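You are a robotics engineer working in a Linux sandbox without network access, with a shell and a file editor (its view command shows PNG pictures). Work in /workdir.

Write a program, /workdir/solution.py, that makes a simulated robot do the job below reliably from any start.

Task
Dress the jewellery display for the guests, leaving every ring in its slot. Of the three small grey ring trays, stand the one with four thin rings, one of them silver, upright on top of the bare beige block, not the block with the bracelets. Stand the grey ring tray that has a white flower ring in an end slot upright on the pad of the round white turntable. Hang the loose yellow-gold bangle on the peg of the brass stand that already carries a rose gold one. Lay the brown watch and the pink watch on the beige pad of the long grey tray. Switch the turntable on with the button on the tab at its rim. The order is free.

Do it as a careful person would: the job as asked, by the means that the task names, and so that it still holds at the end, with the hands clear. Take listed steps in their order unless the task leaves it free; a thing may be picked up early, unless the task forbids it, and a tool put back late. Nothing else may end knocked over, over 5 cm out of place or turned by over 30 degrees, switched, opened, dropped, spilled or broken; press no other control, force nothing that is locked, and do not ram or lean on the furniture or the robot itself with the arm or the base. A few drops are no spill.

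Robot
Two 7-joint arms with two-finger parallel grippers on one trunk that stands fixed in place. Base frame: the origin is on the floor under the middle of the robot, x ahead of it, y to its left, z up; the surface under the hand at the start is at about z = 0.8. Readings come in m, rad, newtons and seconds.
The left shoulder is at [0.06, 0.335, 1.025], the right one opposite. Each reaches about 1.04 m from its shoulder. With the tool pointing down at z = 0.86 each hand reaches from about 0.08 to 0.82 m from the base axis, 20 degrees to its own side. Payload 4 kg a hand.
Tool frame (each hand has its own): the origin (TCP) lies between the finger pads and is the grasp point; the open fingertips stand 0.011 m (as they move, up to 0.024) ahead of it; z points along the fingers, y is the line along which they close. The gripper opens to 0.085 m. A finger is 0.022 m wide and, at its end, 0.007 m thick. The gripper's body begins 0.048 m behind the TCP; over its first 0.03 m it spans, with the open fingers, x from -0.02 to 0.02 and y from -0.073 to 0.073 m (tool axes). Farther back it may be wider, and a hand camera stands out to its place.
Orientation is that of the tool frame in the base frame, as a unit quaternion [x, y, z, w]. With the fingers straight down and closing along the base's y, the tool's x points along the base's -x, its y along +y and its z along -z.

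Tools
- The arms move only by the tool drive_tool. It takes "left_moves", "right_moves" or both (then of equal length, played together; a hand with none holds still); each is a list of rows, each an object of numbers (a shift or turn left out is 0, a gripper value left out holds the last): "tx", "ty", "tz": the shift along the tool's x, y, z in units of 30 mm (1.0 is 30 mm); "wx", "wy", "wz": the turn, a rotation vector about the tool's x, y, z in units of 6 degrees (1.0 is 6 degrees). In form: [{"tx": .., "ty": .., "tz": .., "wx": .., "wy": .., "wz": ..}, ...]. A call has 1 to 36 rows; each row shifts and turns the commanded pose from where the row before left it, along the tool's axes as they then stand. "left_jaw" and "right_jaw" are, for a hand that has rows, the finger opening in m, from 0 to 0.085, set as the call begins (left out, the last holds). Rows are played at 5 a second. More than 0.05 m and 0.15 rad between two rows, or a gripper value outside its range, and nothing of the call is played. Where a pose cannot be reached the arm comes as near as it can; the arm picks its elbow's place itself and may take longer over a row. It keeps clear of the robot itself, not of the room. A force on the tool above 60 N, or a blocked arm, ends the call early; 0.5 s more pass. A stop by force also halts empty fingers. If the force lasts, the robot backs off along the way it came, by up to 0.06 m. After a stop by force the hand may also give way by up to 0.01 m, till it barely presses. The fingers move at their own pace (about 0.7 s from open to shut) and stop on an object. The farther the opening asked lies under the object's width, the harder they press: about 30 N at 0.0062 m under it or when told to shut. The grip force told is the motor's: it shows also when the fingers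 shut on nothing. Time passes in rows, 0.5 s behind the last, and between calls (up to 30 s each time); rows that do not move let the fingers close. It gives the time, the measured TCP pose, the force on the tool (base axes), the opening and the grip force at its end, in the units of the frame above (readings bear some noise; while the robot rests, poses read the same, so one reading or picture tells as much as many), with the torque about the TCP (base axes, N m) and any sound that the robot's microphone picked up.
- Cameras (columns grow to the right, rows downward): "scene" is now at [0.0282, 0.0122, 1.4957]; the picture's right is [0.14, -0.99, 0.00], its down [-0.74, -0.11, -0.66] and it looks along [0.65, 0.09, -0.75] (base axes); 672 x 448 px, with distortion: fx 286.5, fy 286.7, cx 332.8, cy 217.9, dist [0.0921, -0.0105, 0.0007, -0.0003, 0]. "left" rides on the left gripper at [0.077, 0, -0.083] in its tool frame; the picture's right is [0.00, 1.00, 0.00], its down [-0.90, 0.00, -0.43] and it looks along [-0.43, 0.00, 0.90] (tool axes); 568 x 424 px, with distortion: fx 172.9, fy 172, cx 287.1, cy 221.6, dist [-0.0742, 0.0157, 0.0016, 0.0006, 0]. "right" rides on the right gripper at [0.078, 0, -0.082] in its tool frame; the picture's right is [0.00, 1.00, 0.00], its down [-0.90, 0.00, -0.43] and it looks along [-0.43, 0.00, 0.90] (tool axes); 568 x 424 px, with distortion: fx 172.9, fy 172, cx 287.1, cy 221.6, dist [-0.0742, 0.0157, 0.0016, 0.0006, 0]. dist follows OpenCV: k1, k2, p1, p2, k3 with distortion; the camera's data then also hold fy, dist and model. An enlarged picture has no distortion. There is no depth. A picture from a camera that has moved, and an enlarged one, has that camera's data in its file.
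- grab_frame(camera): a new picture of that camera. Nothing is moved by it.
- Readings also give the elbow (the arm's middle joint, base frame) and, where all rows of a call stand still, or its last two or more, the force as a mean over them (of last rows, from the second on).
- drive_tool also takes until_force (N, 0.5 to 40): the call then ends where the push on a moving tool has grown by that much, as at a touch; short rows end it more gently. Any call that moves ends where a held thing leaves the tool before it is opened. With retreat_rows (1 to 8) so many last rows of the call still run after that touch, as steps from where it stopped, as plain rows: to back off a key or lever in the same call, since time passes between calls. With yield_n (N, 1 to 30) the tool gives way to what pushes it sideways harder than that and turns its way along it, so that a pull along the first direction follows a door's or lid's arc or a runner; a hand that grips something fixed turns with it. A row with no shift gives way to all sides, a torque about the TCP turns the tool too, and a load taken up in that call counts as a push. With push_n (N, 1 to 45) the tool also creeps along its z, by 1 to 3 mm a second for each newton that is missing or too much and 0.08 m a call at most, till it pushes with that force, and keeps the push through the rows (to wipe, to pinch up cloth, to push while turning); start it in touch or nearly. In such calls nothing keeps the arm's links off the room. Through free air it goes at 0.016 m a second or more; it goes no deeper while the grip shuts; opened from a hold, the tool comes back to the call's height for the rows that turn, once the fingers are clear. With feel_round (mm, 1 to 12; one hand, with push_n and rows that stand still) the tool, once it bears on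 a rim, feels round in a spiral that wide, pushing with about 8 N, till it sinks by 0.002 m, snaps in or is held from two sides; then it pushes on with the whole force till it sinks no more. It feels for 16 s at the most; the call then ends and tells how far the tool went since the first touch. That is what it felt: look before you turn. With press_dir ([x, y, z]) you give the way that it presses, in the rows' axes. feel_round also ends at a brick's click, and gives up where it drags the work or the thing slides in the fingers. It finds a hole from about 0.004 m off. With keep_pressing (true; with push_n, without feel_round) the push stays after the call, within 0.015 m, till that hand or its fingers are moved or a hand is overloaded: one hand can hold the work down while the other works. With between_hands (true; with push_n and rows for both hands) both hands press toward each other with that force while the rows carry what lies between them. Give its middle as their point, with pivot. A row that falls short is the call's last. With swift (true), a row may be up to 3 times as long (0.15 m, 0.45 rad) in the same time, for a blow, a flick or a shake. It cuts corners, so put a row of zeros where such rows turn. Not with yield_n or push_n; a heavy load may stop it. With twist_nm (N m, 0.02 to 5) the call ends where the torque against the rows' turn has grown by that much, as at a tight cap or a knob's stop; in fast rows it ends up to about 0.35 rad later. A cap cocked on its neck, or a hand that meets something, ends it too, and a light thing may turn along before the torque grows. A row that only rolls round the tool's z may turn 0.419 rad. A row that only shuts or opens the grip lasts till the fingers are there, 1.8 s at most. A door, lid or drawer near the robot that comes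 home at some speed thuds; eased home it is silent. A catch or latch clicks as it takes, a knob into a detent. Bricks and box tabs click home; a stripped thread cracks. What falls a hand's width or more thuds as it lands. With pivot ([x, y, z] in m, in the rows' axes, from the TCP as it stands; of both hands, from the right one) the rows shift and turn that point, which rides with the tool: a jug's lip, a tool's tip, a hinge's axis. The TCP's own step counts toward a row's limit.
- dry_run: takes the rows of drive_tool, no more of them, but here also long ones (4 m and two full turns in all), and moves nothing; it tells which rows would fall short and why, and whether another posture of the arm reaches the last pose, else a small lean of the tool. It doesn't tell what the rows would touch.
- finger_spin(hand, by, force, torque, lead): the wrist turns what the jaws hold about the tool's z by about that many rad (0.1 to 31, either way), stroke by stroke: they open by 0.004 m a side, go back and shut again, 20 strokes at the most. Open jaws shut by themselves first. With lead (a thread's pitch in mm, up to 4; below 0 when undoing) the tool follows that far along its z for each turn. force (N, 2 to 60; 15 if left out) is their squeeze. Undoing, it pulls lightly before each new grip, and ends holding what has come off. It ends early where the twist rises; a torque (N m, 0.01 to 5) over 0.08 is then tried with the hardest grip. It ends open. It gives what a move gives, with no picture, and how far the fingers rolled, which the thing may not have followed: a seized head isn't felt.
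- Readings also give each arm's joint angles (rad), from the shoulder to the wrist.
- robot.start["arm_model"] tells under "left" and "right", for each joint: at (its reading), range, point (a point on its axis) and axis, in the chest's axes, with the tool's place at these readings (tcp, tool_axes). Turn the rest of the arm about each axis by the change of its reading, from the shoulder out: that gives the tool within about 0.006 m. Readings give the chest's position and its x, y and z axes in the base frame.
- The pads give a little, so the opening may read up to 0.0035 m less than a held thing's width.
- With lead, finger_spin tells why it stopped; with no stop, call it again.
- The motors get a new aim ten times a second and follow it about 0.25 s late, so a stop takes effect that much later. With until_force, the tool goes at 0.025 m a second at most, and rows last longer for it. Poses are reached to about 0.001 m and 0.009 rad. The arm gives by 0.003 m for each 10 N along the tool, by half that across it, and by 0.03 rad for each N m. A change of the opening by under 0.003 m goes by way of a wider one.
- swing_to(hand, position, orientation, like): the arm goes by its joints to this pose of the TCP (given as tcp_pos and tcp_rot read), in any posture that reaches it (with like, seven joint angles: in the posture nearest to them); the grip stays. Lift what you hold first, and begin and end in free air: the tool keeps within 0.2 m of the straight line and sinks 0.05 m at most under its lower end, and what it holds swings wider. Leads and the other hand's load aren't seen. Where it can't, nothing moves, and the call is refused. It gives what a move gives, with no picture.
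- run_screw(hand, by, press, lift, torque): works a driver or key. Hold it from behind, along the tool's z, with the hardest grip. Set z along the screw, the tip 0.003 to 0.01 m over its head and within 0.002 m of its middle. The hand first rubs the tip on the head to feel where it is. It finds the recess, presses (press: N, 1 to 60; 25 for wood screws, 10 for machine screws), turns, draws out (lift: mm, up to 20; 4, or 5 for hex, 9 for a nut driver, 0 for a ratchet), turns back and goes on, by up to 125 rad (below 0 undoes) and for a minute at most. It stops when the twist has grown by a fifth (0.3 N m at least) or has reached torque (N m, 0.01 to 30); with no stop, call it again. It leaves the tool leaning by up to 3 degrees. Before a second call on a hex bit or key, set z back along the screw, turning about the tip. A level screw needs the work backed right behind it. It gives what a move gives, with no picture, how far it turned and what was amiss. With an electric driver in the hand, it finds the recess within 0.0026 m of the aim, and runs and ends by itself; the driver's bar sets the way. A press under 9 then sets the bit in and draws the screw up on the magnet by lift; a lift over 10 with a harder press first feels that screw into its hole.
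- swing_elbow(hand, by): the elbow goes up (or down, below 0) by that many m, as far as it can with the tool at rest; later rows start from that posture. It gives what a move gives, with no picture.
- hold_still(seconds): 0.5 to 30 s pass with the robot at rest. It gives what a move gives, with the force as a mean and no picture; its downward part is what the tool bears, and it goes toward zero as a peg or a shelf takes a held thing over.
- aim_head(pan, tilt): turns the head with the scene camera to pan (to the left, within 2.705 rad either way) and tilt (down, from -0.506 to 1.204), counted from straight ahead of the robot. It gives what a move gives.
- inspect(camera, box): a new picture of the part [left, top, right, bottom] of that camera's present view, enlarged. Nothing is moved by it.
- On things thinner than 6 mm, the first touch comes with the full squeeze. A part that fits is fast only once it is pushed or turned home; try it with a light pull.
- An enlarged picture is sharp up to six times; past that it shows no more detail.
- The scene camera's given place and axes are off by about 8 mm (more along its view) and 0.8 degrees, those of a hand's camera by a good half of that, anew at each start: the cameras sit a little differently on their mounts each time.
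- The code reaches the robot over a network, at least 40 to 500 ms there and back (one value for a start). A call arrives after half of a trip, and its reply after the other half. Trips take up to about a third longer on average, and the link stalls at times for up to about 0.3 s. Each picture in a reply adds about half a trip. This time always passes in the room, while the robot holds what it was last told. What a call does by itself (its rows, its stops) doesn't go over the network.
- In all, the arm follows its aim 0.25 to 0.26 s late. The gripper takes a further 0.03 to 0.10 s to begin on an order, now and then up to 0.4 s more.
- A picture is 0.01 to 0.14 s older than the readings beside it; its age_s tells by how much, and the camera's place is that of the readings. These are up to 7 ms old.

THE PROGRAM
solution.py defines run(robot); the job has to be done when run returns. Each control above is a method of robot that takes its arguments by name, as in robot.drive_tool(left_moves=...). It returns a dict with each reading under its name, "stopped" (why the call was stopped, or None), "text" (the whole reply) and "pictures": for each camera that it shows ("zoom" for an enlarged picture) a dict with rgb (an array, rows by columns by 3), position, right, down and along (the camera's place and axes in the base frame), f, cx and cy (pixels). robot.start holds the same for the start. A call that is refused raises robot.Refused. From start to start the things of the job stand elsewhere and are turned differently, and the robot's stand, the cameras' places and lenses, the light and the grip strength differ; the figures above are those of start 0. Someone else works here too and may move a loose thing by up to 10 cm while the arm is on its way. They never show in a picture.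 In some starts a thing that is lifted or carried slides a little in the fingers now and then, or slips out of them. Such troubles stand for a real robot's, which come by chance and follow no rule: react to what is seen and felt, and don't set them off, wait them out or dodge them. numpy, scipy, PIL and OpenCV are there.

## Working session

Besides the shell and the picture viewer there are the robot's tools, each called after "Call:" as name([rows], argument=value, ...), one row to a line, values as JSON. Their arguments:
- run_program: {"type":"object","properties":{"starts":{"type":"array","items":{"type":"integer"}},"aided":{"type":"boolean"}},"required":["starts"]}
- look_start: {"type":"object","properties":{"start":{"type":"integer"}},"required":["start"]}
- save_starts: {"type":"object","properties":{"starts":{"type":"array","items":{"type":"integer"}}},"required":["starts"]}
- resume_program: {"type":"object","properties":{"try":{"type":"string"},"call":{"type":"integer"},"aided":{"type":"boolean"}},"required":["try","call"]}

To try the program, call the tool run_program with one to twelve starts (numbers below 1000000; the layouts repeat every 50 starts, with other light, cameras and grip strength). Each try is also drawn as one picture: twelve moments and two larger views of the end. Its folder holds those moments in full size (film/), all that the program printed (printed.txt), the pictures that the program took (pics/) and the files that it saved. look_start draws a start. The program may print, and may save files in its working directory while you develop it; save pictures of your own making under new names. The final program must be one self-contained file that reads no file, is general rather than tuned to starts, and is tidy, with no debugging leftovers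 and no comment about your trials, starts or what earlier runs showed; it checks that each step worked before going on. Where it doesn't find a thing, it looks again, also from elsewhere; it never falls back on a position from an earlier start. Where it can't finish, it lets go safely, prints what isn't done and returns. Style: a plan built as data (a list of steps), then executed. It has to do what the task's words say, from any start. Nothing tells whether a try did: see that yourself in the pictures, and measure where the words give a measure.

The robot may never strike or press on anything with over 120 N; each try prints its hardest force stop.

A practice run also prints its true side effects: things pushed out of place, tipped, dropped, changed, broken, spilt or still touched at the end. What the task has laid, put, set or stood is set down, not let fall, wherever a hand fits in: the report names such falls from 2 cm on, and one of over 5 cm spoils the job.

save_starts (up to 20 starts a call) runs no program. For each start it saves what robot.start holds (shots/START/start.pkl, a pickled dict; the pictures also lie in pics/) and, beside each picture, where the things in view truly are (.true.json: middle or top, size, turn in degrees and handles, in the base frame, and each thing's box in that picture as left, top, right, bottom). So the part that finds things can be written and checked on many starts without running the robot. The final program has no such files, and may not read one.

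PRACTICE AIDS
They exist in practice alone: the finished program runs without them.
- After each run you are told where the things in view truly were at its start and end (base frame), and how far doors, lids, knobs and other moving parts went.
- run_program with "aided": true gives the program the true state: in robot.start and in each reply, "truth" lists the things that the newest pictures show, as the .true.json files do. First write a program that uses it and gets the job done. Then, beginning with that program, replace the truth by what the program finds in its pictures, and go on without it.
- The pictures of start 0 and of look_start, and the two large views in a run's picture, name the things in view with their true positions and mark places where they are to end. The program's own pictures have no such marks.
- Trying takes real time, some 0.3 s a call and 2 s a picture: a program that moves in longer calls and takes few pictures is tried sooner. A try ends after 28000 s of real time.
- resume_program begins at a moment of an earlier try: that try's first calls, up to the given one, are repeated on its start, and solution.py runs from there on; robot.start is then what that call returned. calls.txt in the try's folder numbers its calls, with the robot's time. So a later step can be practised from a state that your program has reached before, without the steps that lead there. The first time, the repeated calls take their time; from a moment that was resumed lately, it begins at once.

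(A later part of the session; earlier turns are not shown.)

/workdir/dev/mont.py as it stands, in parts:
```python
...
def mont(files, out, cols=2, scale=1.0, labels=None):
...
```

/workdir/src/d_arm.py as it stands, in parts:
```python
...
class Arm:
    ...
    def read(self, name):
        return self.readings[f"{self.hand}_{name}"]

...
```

Call:
run_program(starts=[1,2,7,63], aided=true)

```text
start 1: the program ran to its end; ended at 117 s after 83 calls; force stops 0; side effects: watch pink was dropped, not set down; pink watch was let fall 15 cm into its place; picture: runs/006_start1/film.png
truly, at the start (base frame, m): knot ring tray middle [0.502, 0.19, 0.811], turned 69.0 degrees; small block top top [0.353, -0.048, 0.852], turned 97.0 degrees; shell ring tray middle [0.736, -0.08, 0.811], turned -114.0 degrees; turntable pad top [0.285, -0.236, 0.834], turned -82.0 degrees; gold bangle middle [0.423, -0.36, 0.803], turned 112.0 degrees; bangle stand peg top [0.644, -0.359, 0.953], turned 2.0 degrees; brown watch middle [0.482, 0.353, 0.805], turned -152.0 degrees; watch tray pad top [0.813, 0.224, 0.832], turned -90.0 degrees; pink watch middle [0.303, 0.15, 0.805], turned -29.0 degrees; turntable switch middle [0.205, -0.248, 0.816], slid to -0.0 (shut 0.0, open 0.002); round rose gold bangle middle [0.644, -0.328, 0.922], turned 2.0 degrees; rose gold butterfly bracelet chain middle [0.599, 0.13, 0.844]; silver butterfly bracelet chain middle [0.636, 0.131, 0.846]; bracelet display block middle [0.618, 0.168, 0.827], turned -90.0 degrees; small display block middle [0.353, -0.048, 0.826], turned 95.0 degrees; turntable plate middle [0.285, -0.236, 0.831], turned to 0.0 degrees (shut 0.0, open 360.0)
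truly, at the end (base frame, m): knot ring tray middle [0.502, 0.19, 0.811], turned 69.0 degrees; small block top top [0.353, -0.048, 0.852], turned 97.0 degrees; shell ring tray middle [0.736, -0.08, 0.811], turned -114.0 degrees; turntable pad top [0.285, -0.236, 0.834], turned -82.0 degrees; gold bangle middle [0.423, -0.36, 0.803], turned 112.0 degrees; bangle stand peg top [0.644, -0.359, 0.953], turned 2.0 degrees; brown watch middle [0.838, 0.224, 0.837], turned -92.0 degrees; watch tray pad top [0.813, 0.224, 0.832], turned -90.0 degrees; pink watch middle [0.7, 0.296, 0.806], turned 95.0 degrees; turntable switch middle [0.205, -0.248, 0.816], slid to -0.0 (shut 0.0, open 0.002); grey watch tray middle [0.813, 0.224, 0.818], turned -90.0 degrees; bracelet display block middle [0.618, 0.168, 0.827], turned -90.0 degrees; white ring dish middle [0.81, 0.46, 0.809], turned -90.0 degrees; gold pearl ring middle [0.475, 0.2, 0.821], turned 69.0 degrees; wide silver cuff middle [0.915, 0.459, 0.807], turned -70.0 degrees; cleaning basket middle [0.73, 0.585, 0.824], turned -90.0 degrees
truly, parts that move: turntable switch slides from 0 (shut) to 2 (open) mm: -0 at the start, -0 to -0 on the way, -0 at the end; turntable plate turns from 0 (shut) to 360 (open) degrees: 0 at the start, 0 to 0 on the way, 0 at the end; pink ring box lid turns from 0 (shut) to 100 (open) degrees: -0 at the start, -0 to -0 on the way, -0 at the end; packing drawer slides from 0 (shut) to 280 (open) mm: 0 at the start, 0 to 0 on the way, 0 at the end; scale tare key slides from 0 (shut) to 2 (open) mm: -0 at the start, -0 to -0 on the way, -0 at the end; terminal clear key slides from 0 (shut) to 2 (open) mm: -0 at the start, -0 to -0 on the way, -0 at the end; cleaning drawer slides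 from 0 (shut) to 280 (open) mm: 0 at the start, 0 to 0 on the way, 0 at the end
missing ['third ring tray', 'green ring tray', 'pink ring tray']
choose brown watch left g62 w0 picklean 40 putlean 40 t 39.5 real 91
  find brown watch [0.482 0.353 0.8  ] off [0. 0. 0.] [0]
  held brown watch off [-0.0004  0.0001  0.0007] tilt 1 want 0 dyaw 0
  picked 0.0398 24.6 q [-0.59, 0.969, -0.513, 1.318, -0.035, 1.463, 2.407] model [0.58 1.46 2.26]
  held brown watch off [ 0.0007  0.     -0.0006] tilt 2 want 1 dyaw -2
  find long tray [0.813 0.224 0.801] off [0. 0. 0.] [None]
  held brown watch off [0.0001 0.     0.0007] tilt 1 want 0 dyaw -2
  find brown watch [0.839 0.224 0.831] off [ 0.     -0.     -0.0027] [1]
choose pink watch left g20 w428 picklean 10 putlean 12 t 89.8 real 178
  find pink watch [0.303 0.15  0.8  ] off [0. 0. 0.] [1]
  held pink watch off [-0.0004  0.     -0.0001] tilt 0 want 0 dyaw 0
  picked 0.0392 24.5 q [0.054, 0.515, -0.71, 2.07, 0.34, 0.857, 2.463] model [0.38 0.97 2.16]
   stop left 116.6 [0.7063, 0.2953, 0.9859] [0.3, 1.0, 0.3] 0.0307 stopped in row 25 (left hand): the held thing left the tool; the commanded pose is now the measured one
the left arm was stopped on its way
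real 229

start 2: the program ran to its end; ended at 329 s after 191 calls; force stops 0; side effects: none; picture: runs/006_start2/film.png
truly, at the start (base frame, m): knot ring tray middle [0.713, 0.088, 0.811], turned -162.0 degrees; small block top top [0.349, 0.082, 0.852], turned 51.0 degrees; shell ring tray middle [0.501, 0.037, 0.811], turned -170.0 degrees; turntable pad top [0.366, -0.126, 0.834], turned -74.0 degrees; gold bangle middle [0.416, -0.337, 0.803], turned 51.0 degrees; bangle stand peg top [0.854, -0.274, 0.953], turned 109.0 degrees; brown watch middle [0.536, 0.251, 0.805], turned 110.0 degrees; watch tray pad top [0.812, 0.296, 0.832], turned 93.0 degrees; pink watch middle [0.285, 0.325, 0.805], turned -97.0 degrees; turntable switch middle [0.288, -0.148, 0.816], slid to -0.0 (shut 0.0, open 0.002); turntable plate middle [0.366, -0.126, 0.831], turned to 0.0 degrees (shut 0.0, open 360.0); small display block middle [0.349, 0.082, 0.826], turned 49.0 degrees; display turntable middle [0.354, -0.129, 0.813], turned -74.0 degrees; bracelet display block middle [0.668, 0.218, 0.827], turned -90.0 degrees; wreath ring tray middle [0.595, -0.025, 0.811], turned -91.0 degrees
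truly, at the end (base frame, m): knot ring tray middle [0.349, 0.082, 0.863], turned -174.0 degrees; small block top top [0.349, 0.082, 0.852], turned 51.0 degrees; shell ring tray middle [0.367, -0.125, 0.845], turned 145.0 degrees; turntable pad top [0.366, -0.126, 0.834], turned -125.0 degrees; gold bangle middle [0.863, -0.27, 0.929], turned 96.0 degrees; bangle stand peg top [0.854, -0.274, 0.953], turned 109.0 degrees; brown watch middle [0.839, 0.296, 0.837], turned 93.0 degrees; watch tray pad top [0.812, 0.296, 0.832], turned 93.0 degrees; pink watch middle [0.783, 0.295, 0.837], turned 93.0 degrees; turntable switch middle [0.288, -0.148, 0.816], slid to -0.0 (shut 0.0, open 0.002); terminal clear key middle [0.551, -0.726, 0.827], slid to -0.0 (shut 0.0, open 0.002); terminal zero key middle [0.551, -0.75, 0.827], slid to -0.0 (shut 0.0, open 0.002); terminal seven key middle [0.572, -0.726, 0.827], slid to -0.0 (shut 0.0, open 0.002); pink gift card middle [0.58, -0.635, 0.8], turned -2.0 degrees; terminal enter key middle [0.551, -0.774, 0.827], slid to -0.0 (shut 0.0, open 0.002); terminal eight key middle [0.572, -0.75, 0.827], slid to -0.0 (shut 0.0, open 0.002)
truly, parts that move: turntable switch slides from 0 (shut) to 2 (open) mm: -0 at the start, -0 to 0.9 on the way, -0 at the end; turntable plate turns from 0 (shut) to 360 (open) degrees: 0 at the start, -0.2 to 139.2 on the way, 139.2 at the end; cleaning drawer slides from 0 (shut) to 280 (open) mm: 0 at the start, 0 to 0 on the way, 0 at the end; pink ring box lid turns from 0 (shut) to 100 (open) degrees: -0 at the start, -0 to -0 on the way, -0 at the end; packing drawer slides from 0 (shut) to 280 (open) mm: 0 at the start, 0 to 0 on the way, 0 at the end; scale tare key slides from 0 (shut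) to 2 (open) mm: -0 at the start, -0 to -0 on the way, -0 at the end; terminal clear key slides from 0 (shut) to 2 (open) mm: -0 at the start, -0 to -0 on the way, -0 at the end; terminal zero key slides from 0 (shut) to 2 (open) mm: -0 at the start, -0 to -0 on the way, -0 at the end
ff [-0.     -0.0002  0.0004] tilt 0 want 0 dyaw 1
  find pink watch [0.783 0.295 0.831] off [ 0.0007 -0.     -0.0009] [1]
choose gold bangle right g17 w98 picklean 40 putlean 44 t 135.3 real 239
  find gold bangle [ 0.416 -0.337  0.8  ] off [0. 0. 0.] [0]
  held gold bangle off [-0.0002 -0.0005  0.0004] tilt 0 want 0 dyaw 0
  picked 0.0644 30.5 q [-0.298, 0.826, -0.065, 1.529, -0.234, 1.436, 2.808] model [0.53 1.41 2.35]
  held gold bangle off [ 0.0006  0.0005 -0.0005] tilt 80 want 80 dyaw 0
  find brass stand [ 0.837 -0.28   0.801] off [0. 0. 0.] [None]
  held gold bangle off [-0.0001 -0.001   0.0002] tilt 80 want 80 dyaw 0
  find gold bangle [ 0.863 -0.271  0.926] off [ 0.0034  0.0017 -0.0165] [95]
choose thin ring tray left g8 w0 picklean 10 putlean 10 t 205.6 real 346
  find thin ring tray [0.713 0.088 0.801] off [0. 0. 0.] [0]
  held thin ring tray off [0.0005 0.0005 0.0006] tilt 1 want 0 dyaw 0
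  picked 0.0444 30.0 q [0.175, 1.042, -0.325, 0.815, 0.15, 1.204, 0.881] model [0.68 1.26 0.72]
  held thin ring tray off [-0.0004 -0.0009 -0.0007] tilt 0 want 0 dyaw 1
  find bare block [0.349 0.082 0.8  ] off [0. 0. 0.] [None]
  held thin ring tray off [0.0001 0.     0.0003] tilt 1 want 0 dyaw 0
   stop left 250.6 [0.3483, 0.0859, 0.8798] [-0.5, 0.2, 0.7] 0.0444 stopped in row 3 (left hand): the force on the tool changed by as much as was asked; the commanded pose now li
  find thin ring tray [0.349 0.082 0.852] off [ 0.      0.0003 -0.    ] [0]
choose flower ring tray right g2 w0 picklean 0 putlean 0 t 259.2 real 470
  find flower ring tray [0.501 0.037 0.801] off [0. 0. 0.] [0]
  held flower ring tray off [ 0.0002 -0.0003 -0.0009] tilt 0 want 1 dyaw 0
  picked 0.0445 30.1 q [0.681, 0.787, -0.016, 1.306, 0.009, 1.044, 1.047] model [0.59 1.18 0.6 ]
  held flower ring tray off [-0.0002  0.0002 -0.0005] tilt 1 want 0 dyaw 0
  find turntable [ 0.366 -0.126  0.8  ] off [0. 0. 0.] [None]
  held flower ring tray off [ 0.0011 -0.0002  0.0013] tilt 0 want 0 dyaw 0
   stop right 295.8 [0.3652, -0.1248, 0.8617] [-0.2, -0.6, 0.6] 0.0445 stopped in row 9 (right hand): the force on the tool changed by as much as was asked; the commanded pose now l
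  find flower ring tray [ 0.365 -0.125  0.834] off [-0.0013 -0.     -0.0012] [0]
  find turntable [ 0.366 -0.126  0.8  ] off [0. 0. 0.] [None]
   stop right 317.5 [0.283, -0.15, 0.8398] [1.4, 0.8, 2.4] 0.0003 stopped in row 12 (right hand): the force on the tool changed by as much as was asked; the commanded pose now 
real 604

start 7: the program ran to its end; ended at 345 s after 206 calls; force stops 0; side effects: none; picture: runs/006_start7/film.png
truly, at the start (base frame, m): knot ring tray middle [0.713, -0.004, 0.811], turned -152.0 degrees; small block top top [0.4, -0.042, 0.852], turned 47.0 degrees; shell ring tray middle [0.841, -0.042, 0.811], turned 130.0 degrees; turntable pad top [0.432, -0.235, 0.834], turned -24.0 degrees; gold bangle middle [0.403, -0.476, 0.803], turned 46.0 degrees; bangle stand peg top [0.557, -0.542, 0.952], turned -158.0 degrees; brown watch middle [0.517, 0.381, 0.805], turned -40.0 degrees; watch tray pad top [0.863, 0.224, 0.832], turned -90.0 degrees; pink watch middle [0.349, 0.275, 0.805], turned -98.0 degrees; turntable switch middle [0.399, -0.309, 0.816], slid to -0.0 (shut 0.0, open 0.002); turntable plate middle [0.432, -0.235, 0.831], turned to 0.0 degrees (shut 0.0, open 360.0); display turntable middle [0.427, -0.246, 0.813], turned -24.0 degrees; small display block middle [0.4, -0.042, 0.826], turned 44.0 degrees; round rose gold bangle middle [0.568, -0.57, 0.922], turned -158.0 degrees; frosted rose bangle middle [0.687, -0.182, 0.817], turned -87.0 degrees; wreath ring tray middle [0.595, -0.075, 0.811], turned -91.0 degrees
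truly, at the end (base frame, m): knot ring tray middle [0.4, -0.043, 0.863], turned -178.0 degrees; small block top top [0.4, -0.042, 0.852], turned 47.0 degrees; shell ring tray middle [0.433, -0.236, 0.845], turned 177.0 degrees; turntable pad top [0.432, -0.235, 0.834], turned -48.0 degrees; gold bangle middle [0.555, -0.538, 0.923], turned 77.0 degrees; bangle stand peg top [0.556, -0.542, 0.952], turned -158.0 degrees; brown watch middle [0.89, 0.224, 0.837], turned 88.0 degrees; watch tray pad top [0.863, 0.224, 0.832], turned -90.0 degrees; pink watch middle [0.833, 0.225, 0.837], turned 88.0 degrees; turntable switch middle [0.399, -0.309, 0.816], slid to -0.0 (shut 0.0, open 0.002); round rose gold bangle middle [0.568, -0.57, 0.922], turned -158.0 degrees; brass bangle stand middle [0.561, -0.554, 0.878], turned -158.0 degrees; dull gold band middle [0.585, 0.655, 0.805], turned -80.0 degrees; scale tare key middle [0.548, 0.764, 0.819], slid to -0.0 (shut 0.0, open 0.002); terminal clear key middle [0.551, -0.776, 0.827], slid to -0.0 (shut 0.0, open 0.002); green ring dish middle [0.6, 0.64, 0.809], turned -90.0 degrees
truly, parts that move: turntable switch slides from 0 (shut) to 2 (open) mm: -0 at the start, -0 to 1 on the way, -0 at the end; turntable plate turns from 0 (shut) to 360 (open) degrees: 0 at the start, -0.1 to 141.1 on the way, 141.1 at the end; pink ring box lid turns from 0 (shut) to 100 (open) degrees: -0 at the start, -0 to -0 on the way, -0 at the end; packing drawer slides from 0 (shut) to 280 (open) mm: 0 at the start, 0 to 0 on the way, 0 at the end; scale tare key slides from 0 (shut) to 2 (open) mm: -0 at the start, -0 to -0 on the way, -0 at the end; terminal clear key slides from 0 (shut) to 2 (open) mm: -0 at the start, -0 to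 -0 on the way, -0 at the end; cleaning drawer slides from 0 (shut) to 280 (open) mm: 0 at the start, 0 to 0 on the way, 0 at the end
]
  held pink watch off [-0.0002 -0.0009  0.0003] tilt 1 want 0 dyaw -2
  find long tray [0.863 0.224 0.8  ] off [0. 0. 0.] [None]
  held pink watch off [ 0.0006 -0.0001 -0.0002] tilt 1 want 0 dyaw -2
  find pink watch [0.833 0.225 0.831] off [-0.0001  0.0002 -0.001 ] [1]
choose gold bangle right g2 w15 picklean 40 putlean 40 t 163.2 real 287
  find gold bangle [ 0.403 -0.476  0.8  ] off [0. 0. 0.] [0]
  held gold bangle off [ 0.0007  0.0005 -0.0002] tilt 0 want 0 dyaw -1
  picked 0.0545 19.2 q [-1.604, 0.817, -0.937, 2.129, -0.133, 0.508, 1.761] model [0.36 0.5  1.79]
  held gold bangle off [ 0.0002 -0.0002  0.0001] tilt 80 want 80 dyaw -3
  find brass stand [ 0.564 -0.559  0.8  ] off [0. 0. 0.] [None]
  held gold bangle off [-0.0007 -0.0001  0.0001] tilt 80 want 80 dyaw -4
  find gold bangle [ 0.555 -0.538  0.92 ] off [ 0.     -0.0002 -0.005 ] [87]
choose thin ring tray left g8 w0 picklean 10 putlean 10 t 222.2 real 378
  find thin ring tray [ 0.713 -0.004  0.801] off [0. 0. 0.] [0]
  held thin ring tray off [-0.      0.0009  0.0015] tilt 0 want 0 dyaw 0
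  picked 0.0444 19.6 q [0.41, 1.11, -0.056, 0.621, -0.056, 1.271, 0.658] model [0.7  1.31 0.45]
  held thin ring tray off [-0.0007 -0.0009 -0.0034] tilt 1 want 0 dyaw 0
  find bare block [ 0.4   -0.042  0.8  ] off [0. 0. 0.] [None]
  held thin ring tray off [-0.0001  0.0006  0.0006] tilt 1 want 1 dyaw 0
  find thin ring tray [ 0.4   -0.043  0.852] off [ 0.0003 -0.0001  0.0002] [0]
choose flower ring tray right g28 w0 picklean 30 putlean 30 t 269.1 real 485
  find flower ring tray [ 0.841 -0.042  0.801] off [0. 0. 0.] [0]
  held flower ring tray off [ 0.0008  0.0006 -0.0006] tilt 0 want 0 dyaw 0
  picked 0.0442 19.1 q [0.173, 1.134, -0.319, 0.724, 0.091, 0.827, 0.412] model [0.69 0.88 0.25]
  held flower ring tray off [-0.     -0.0005 -0.0018] tilt 1 want 0 dyaw 0
  find turntable [ 0.432 -0.235  0.8  ] off [0. 0. 0.] [None]
  held flower ring tray off [-0.     -0.0002  0.0001] tilt 1 want 0 dyaw 0
   stop right 308.5 [0.4366, -0.2455, 0.8667] [-0.3, 0.5, -0.1] 0.0442 stopped in row 8 (right hand): the force on the tool changed by as much as was asked; the commanded pose now l
  find flower ring tray [ 0.433 -0.235  0.834] off [ 0.0008  0.     -0.0015] [0]
  find turntable [ 0.432 -0.235  0.8  ] off [0. 0. 0.] [None]
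   stop right 331.7 [0.3979, -0.3123, 0.8401] [-0.8, -0.4, 1.4] 0.0001 stopped in row 12 (right hand): the force on the tool changed by as much as was asked; the commanded pose now 
real 639

start 63: the program ran to its end; ended at 300 s after 183 calls; force stops 0; side effects: none; picture: runs/006_start63/film.png
truly, at the start (base frame, m): knot ring tray middle [0.841, -0.094, 0.811], turned -86.0 degrees; small block top top [0.505, -0.025, 0.852], turned -171.0 degrees; shell ring tray middle [0.705, -0.014, 0.811], turned 109.0 degrees; turntable pad top [0.423, -0.204, 0.834], turned -109.0 degrees; gold bangle middle [0.395, -0.365, 0.803], turned 98.0 degrees; bangle stand peg top [0.6, -0.302, 0.953], turned -95.0 degrees; brown watch middle [0.613, 0.175, 0.805], turned 88.0 degrees; watch tray pad top [0.869, 0.145, 0.832], turned -93.0 degrees; pink watch middle [0.343, 0.229, 0.805], turned -93.0 degrees; turntable switch middle [0.347, -0.177, 0.816], slid to -0.0 (shut 0.0, open 0.002); small display block middle [0.505, -0.025, 0.826], turned -174.0 degrees; turntable plate middle [0.423, -0.204, 0.831], turned to 0.0 degrees (shut 0.0, open 360.0); round rose gold bangle middle [0.63, -0.305, 0.922], turned -95.0 degrees; display turntable middle [0.412, -0.2, 0.813], turned -109.0 degrees; bracelet display block middle [0.718, 0.118, 0.827], turned -90.0 degrees; brass bangle stand middle [0.612, -0.304, 0.878], turned -95.0 degrees
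truly, at the end (base frame, m): knot ring tray middle [0.505, -0.025, 0.863], turned -81.0 degrees; small block top top [0.505, -0.025, 0.852], turned -171.0 degrees; shell ring tray middle [0.423, -0.204, 0.845], turned 22.0 degrees; turntable pad top [0.423, -0.204, 0.834], turned 156.0 degrees; gold bangle middle [0.596, -0.301, 0.924], turned 114.0 degrees; bangle stand peg top [0.6, -0.302, 0.953], turned -95.0 degrees; brown watch middle [0.89, 0.143, 0.837], turned 86.0 degrees; watch tray pad top [0.869, 0.145, 0.832], turned -93.0 degrees; pink watch middle [0.838, 0.146, 0.837], turned 86.0 degrees; turntable switch middle [0.347, -0.177, 0.816], slid to -0.0 (shut 0.0, open 0.002); dull gold band middle [0.635, 0.605, 0.805], turned -80.0 degrees
truly, parts that move: turntable switch slides from 0 (shut) to 2 (open) mm: -0 at the start, -0 to 1 on the way, -0 at the end; turntable plate turns from 0 (shut) to 360 (open) degrees: 0 at the start, -0.3 to 132.6 on the way, 132.6 at the end; cleaning drawer slides from 0 (shut) to 280 (open) mm: 0 at the start, 0 to 0 on the way, 0 at the end; packing drawer slides from 0 (shut) to 280 (open) mm: 0 at the start, 0 to 0 on the way, 0 at the end
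 5 want 4 dyaw 0
  find pink watch [0.838 0.146 0.831] off [-0.0011 -0.0007 -0.0038] [1]
choose gold bangle right g2 w15 picklean 40 putlean 40 t 125.0 real 236
  find gold bangle [ 0.395 -0.365  0.8  ] off [0. 0. 0.] [0]
  held gold bangle off [ 0.0003  0.0002 -0.0008] tilt 0 want 0 dyaw 0
  picked 0.0541 30.3 q [-1.237, 1.052, -1.143, 1.855, 0.319, 1.044, 1.744] model [0.44 1.   2.05]
  held gold bangle off [-0.001  -0.0005  0.0005] tilt 80 want 80 dyaw -3
  find brass stand [ 0.618 -0.304  0.801] off [0. 0. 0.] [None]
  held gold bangle off [ 0.001   0.0002 -0.0014] tilt 80 want 80 dyaw -22
  find gold bangle [ 0.596 -0.301  0.921] off [ 0.0004  0.0013 -0.0043] [86]
choose thin ring tray right g28 w0 picklean 30 putlean 30 t 192.4 real 344
  find thin ring tray [ 0.841 -0.094  0.801] off [0. 0. 0.] [0]
  held thin ring tray off [ 0.0004 -0.     -0.0004] tilt 0 want 0 dyaw 0
  picked 0.0439 30.0 q [0.213, 1.063, -0.365, 0.902, 0.651, 0.764, -0.625] model [ 0.67  0.89 -0.75]
  held thin ring tray off [0.0009 0.0004 0.0004] tilt 1 want 0 dyaw 0
  find bare block [ 0.505 -0.025  0.8  ] off [0. 0. 0.] [None]
  held thin ring tray off [-0.0005 -0.0005  0.0002] tilt 0 want 0 dyaw 0
   stop right 230.1 [0.4935, -0.0261, 0.8856] [-0.3, 0.0, 0.2] 0.0439 stopped in row 8 (right hand): the force on the tool changed by as much as was asked; the commanded pose now l
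  find thin ring tray [ 0.505 -0.025  0.852] off [-0.0002 -0.0005 -0.0049] [0]
choose flower ring tray right g8 w0 picklean 10 putlean 10 t 238.3 real 450
  find flower ring tray [ 0.705 -0.014  0.801] off [0. 0. 0.] [0]
  held flower ring tray off [ 0.0008  0.0004 -0.0011] tilt 0 want 0 dyaw 1
  picked 0.0443 29.6 q [0.314, 1.052, -0.452, 0.822, 0.463, 1.166, -0.346] model [ 0.68  1.24 -0.43]
  held flower ring tray off [-0.0007 -0.0006 -0.0034] tilt 2 want 0 dyaw 0
  find turntable [ 0.423 -0.204  0.8  ] off [0. 0. 0.] [None]
  held flower ring tray off [-0.0004  0.     -0.    ] tilt 2 want 0 dyaw 0
   stop right 268.0 [0.4199, -0.2056, 0.8683] [-0.5, -0.4, 1.7] 0.0443 stopped in row 8 (right hand): the force on the tool changed by as much as was asked; the commanded pose now l
  find flower ring tray [ 0.423 -0.204  0.834] off [ 0.0002 -0.0001 -0.0018] [0]
  find turntable [ 0.423 -0.204  0.8  ] off [0. 0. 0.] [None]
   stop right 289.9 [0.3443, -0.175, 0.8401] [0.1, 0.8, 1.0] 0.0002 stopped in row 13 (right hand): the force on the tool changed by as much as was asked; the commanded pose now 
real 583
```

View /workdir/runs/006_start1/film.png

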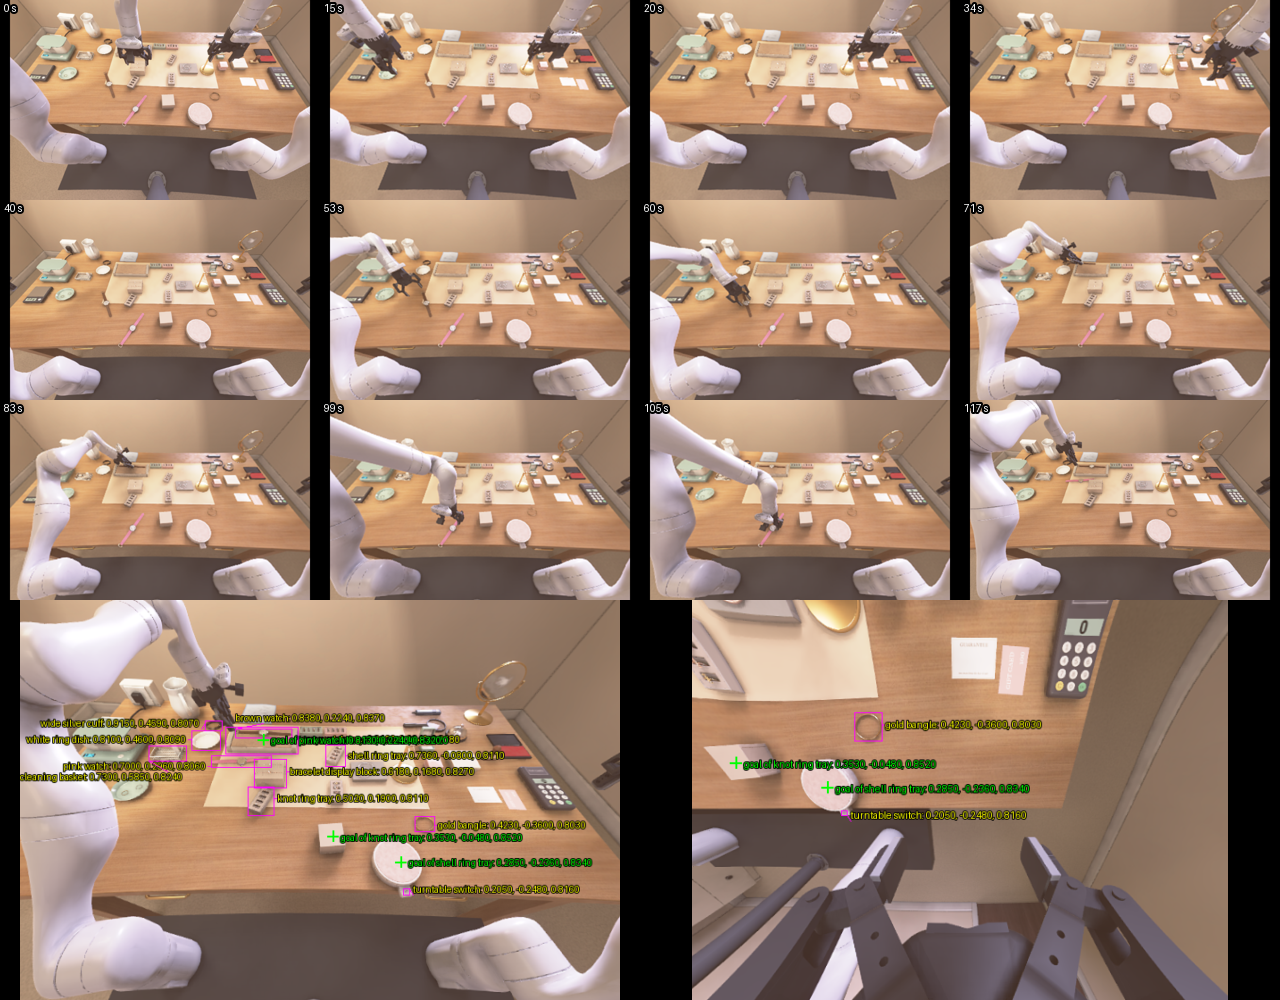

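```bash
cd /workdir; tail -12 runs/006_start1/calls.txt; for s in 2 7 63; do echo == $s; grep -v "^  held\|^  find\|picked" runs/006_start$s/printed.txt | cut -c1-170; done; grep "held" runs/006_start*/printed.txt | awk -F'off' '{print $1, $2}' | grep -E "0\.00[2-9]|0\.0[1-9]"
```

```text
72 91.6 s dry_run
73 98.5 s drive_tool
74 98.7 s inspect
75 100.5 s drive_tool
76 101.6 s drive_tool
77 104.7 s drive_tool
78 106.1 s drive_tool
79 107.8 s drive_tool
80 109.7 s drive_tool
81 109.9 s inspect
82 110.9 s dry_run
83 116.6 s drive_tool
== 2
missing ['green ring tray', 'pink ring tray']
choose brown watch left g20 w84 picklean 10 putlean 17 t 42.0 real 76
choose pink watch left g36 w400 picklean 10 putlean 10 t 87.7 real 152
choose gold bangle right g17 w98 picklean 40 putlean 44 t 135.3 real 239
choose thin ring tray left g8 w0 picklean 10 putlean 10 t 205.6 real 346
   stop left 250.6 [0.3483, 0.0859, 0.8798] [-0.5, 0.2, 0.7] 0.0444 stopped in row 3 (left hand): the force on the tool changed by as much as was asked; the commanded pos
choose flower ring tray right g2 w0 picklean 0 putlean 0 t 259.2 real 470
   stop right 295.8 [0.3652, -0.1248, 0.8617] [-0.2, -0.6, 0.6] 0.0445 stopped in row 9 (right hand): the force on the tool changed by as much as was asked; the commanded
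   stop right 317.5 [0.283, -0.15, 0.8398] [1.4, 0.8, 2.4] 0.0003 stopped in row 12 (right hand): the force on the tool changed by as much as was asked; the commanded pos
real 604
== 7
missing ['plinth', 'green ring tray', 'pink ring tray']
choose brown watch left g56 w84 picklean 30 putlean 36 t 39.3 real 76
choose pink watch left g56 w400 picklean 30 putlean 30 t 86.5 real 159
the fingers did not close on the pink watch
   TRUTH moved pink watch [0.349 0.275 0.805] [0.336 0.208 0.805] t 117.7
choose gold bangle right g2 w15 picklean 40 putlean 40 t 163.2 real 287
choose thin ring tray left g8 w0 picklean 10 putlean 10 t 222.2 real 378
choose flower ring tray right g28 w0 picklean 30 putlean 30 t 269.1 real 485
   stop right 308.5 [0.4366, -0.2455, 0.8667] [-0.3, 0.5, -0.1] 0.0442 stopped in row 8 (right hand): the force on the tool changed by as much as was asked; the commanded
   stop right 331.7 [0.3979, -0.3123, 0.8401] [-0.8, -0.4, 1.4] 0.0001 stopped in row 12 (right hand): the force on the tool changed by as much as was asked; the commande
real 639
== 63
missing ['plinth', 'green ring tray', 'pink ring tray']
choose brown watch left g42 w132 picklean 20 putlean 30 t 38.7 real 69
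choose pink watch left g56 w428 picklean 30 putlean 32 t 81.5 real 156
choose gold bangle right g2 w15 picklean 40 putlean 40 t 125.0 real 236
choose thin ring tray right g28 w0 picklean 30 putlean 30 t 192.4 real 344
   stop right 230.1 [0.4935, -0.0261, 0.8856] [-0.3, 0.0, 0.2] 0.0439 stopped in row 8 (right hand): the force on the tool changed by as much as was asked; the commanded 
choose flower ring tray right g8 w0 picklean 10 putlean 10 t 238.3 real 450
   stop right 268.0 [0.4199, -0.2056, 0.8683] [-0.5, -0.4, 1.7] 0.0443 stopped in row 8 (right hand): the force on the tool changed by as much as was asked; the commanded
   stop right 289.9 [0.3443, -0.175, 0.8401] [0.1, 0.8, 1.0] 0.0002 stopped in row 13 (right hand): the force on the tool changed by as much as was asked; the commanded p
real 583
runs/006_start1/printed.txt:   stop left 116.6 [0.7063, 0.2953, 0.9859] [0.3, 1.0, 0.3] 0.0307 stopped in row 25 (left hand): the held thing left the tool; the commanded pose is now the measured one 
runs/006_start63/printed.txt:  held flower ring tray   [-0.0007 -0.0006 -0.0034] tilt 2 want 0 dyaw 0
runs/006_start7/printed.txt:  held thin ring tray   [-0.0007 -0.0009 -0.0034] tilt 1 want 0 dyaw 0
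```

```bash
cd /workdir && cat > dev/data.py <<'E'
"""Loads the sources and the logs for offline work."""
import glob, pickle, sys, os
sys.path.insert(0, '/workdir/dev')
def source(pattern='[a-j]'):
    G = {}
    for f in sorted(glob.glob(f'/workdir/src/{pattern}_*.py')) + ['/workdir/dev/truth.py']:
        exec(compile(open(f).read(), f, 'exec'), G)
    return G
import cv2, numpy as np
def load(run):
    d = pickle.load(open(f'/workdir/runs/{run}/log.pkl', 'rb'))
    for e in d['log']:
        if e['kind'] == 'pic': e['pic'] = dict(e['pic'], rgb=cv2.imdecode(e['pic']['rgb'], 1))
    return d
def runs(): return sorted(p.split('/')[-2] for p in glob.glob('/workdir/runs/*/log.pkl'))
E
python3 - <<'E'
import sys; sys.path.insert(0,'dev')
from data import *; from mont import mont
for r in ['006_start7']:
    d=load(r); ims=[];lab=[]
    for i,e in enumerate(d['log']):
        if e['kind'] in('find','find_held'):
            p=d['log'][e['first']]; ims.append(p['pic']['rgb'][...,::-1].copy()); lab.append(e['kind'][-4:]+' '+e['args'][1]+' %d'%p['pic']['f'])
    mont(ims[:16],'view/a.png',4,0.72,lab[:16]); mont(ims[16:],'view/b.png',4,0.72,lab[16:]); print(len(ims))
    print([t for t in d['log'][12]['truth']][:2])
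E
```

```text
32
[{'name': 'knot ring tray', 'centre': [0.713, -0.004, 0.811], 'size': [0.045, 0.098, 0.021], 'yaw': -152.0, 'tilt': 0, 'foot_top_z': [0.801, 0.822]}, {'name': 'small block top', 'top': [0.4, -0.042, 0.852], 'size': [0.07, 0.07], 'yaw': 47.0}]
```

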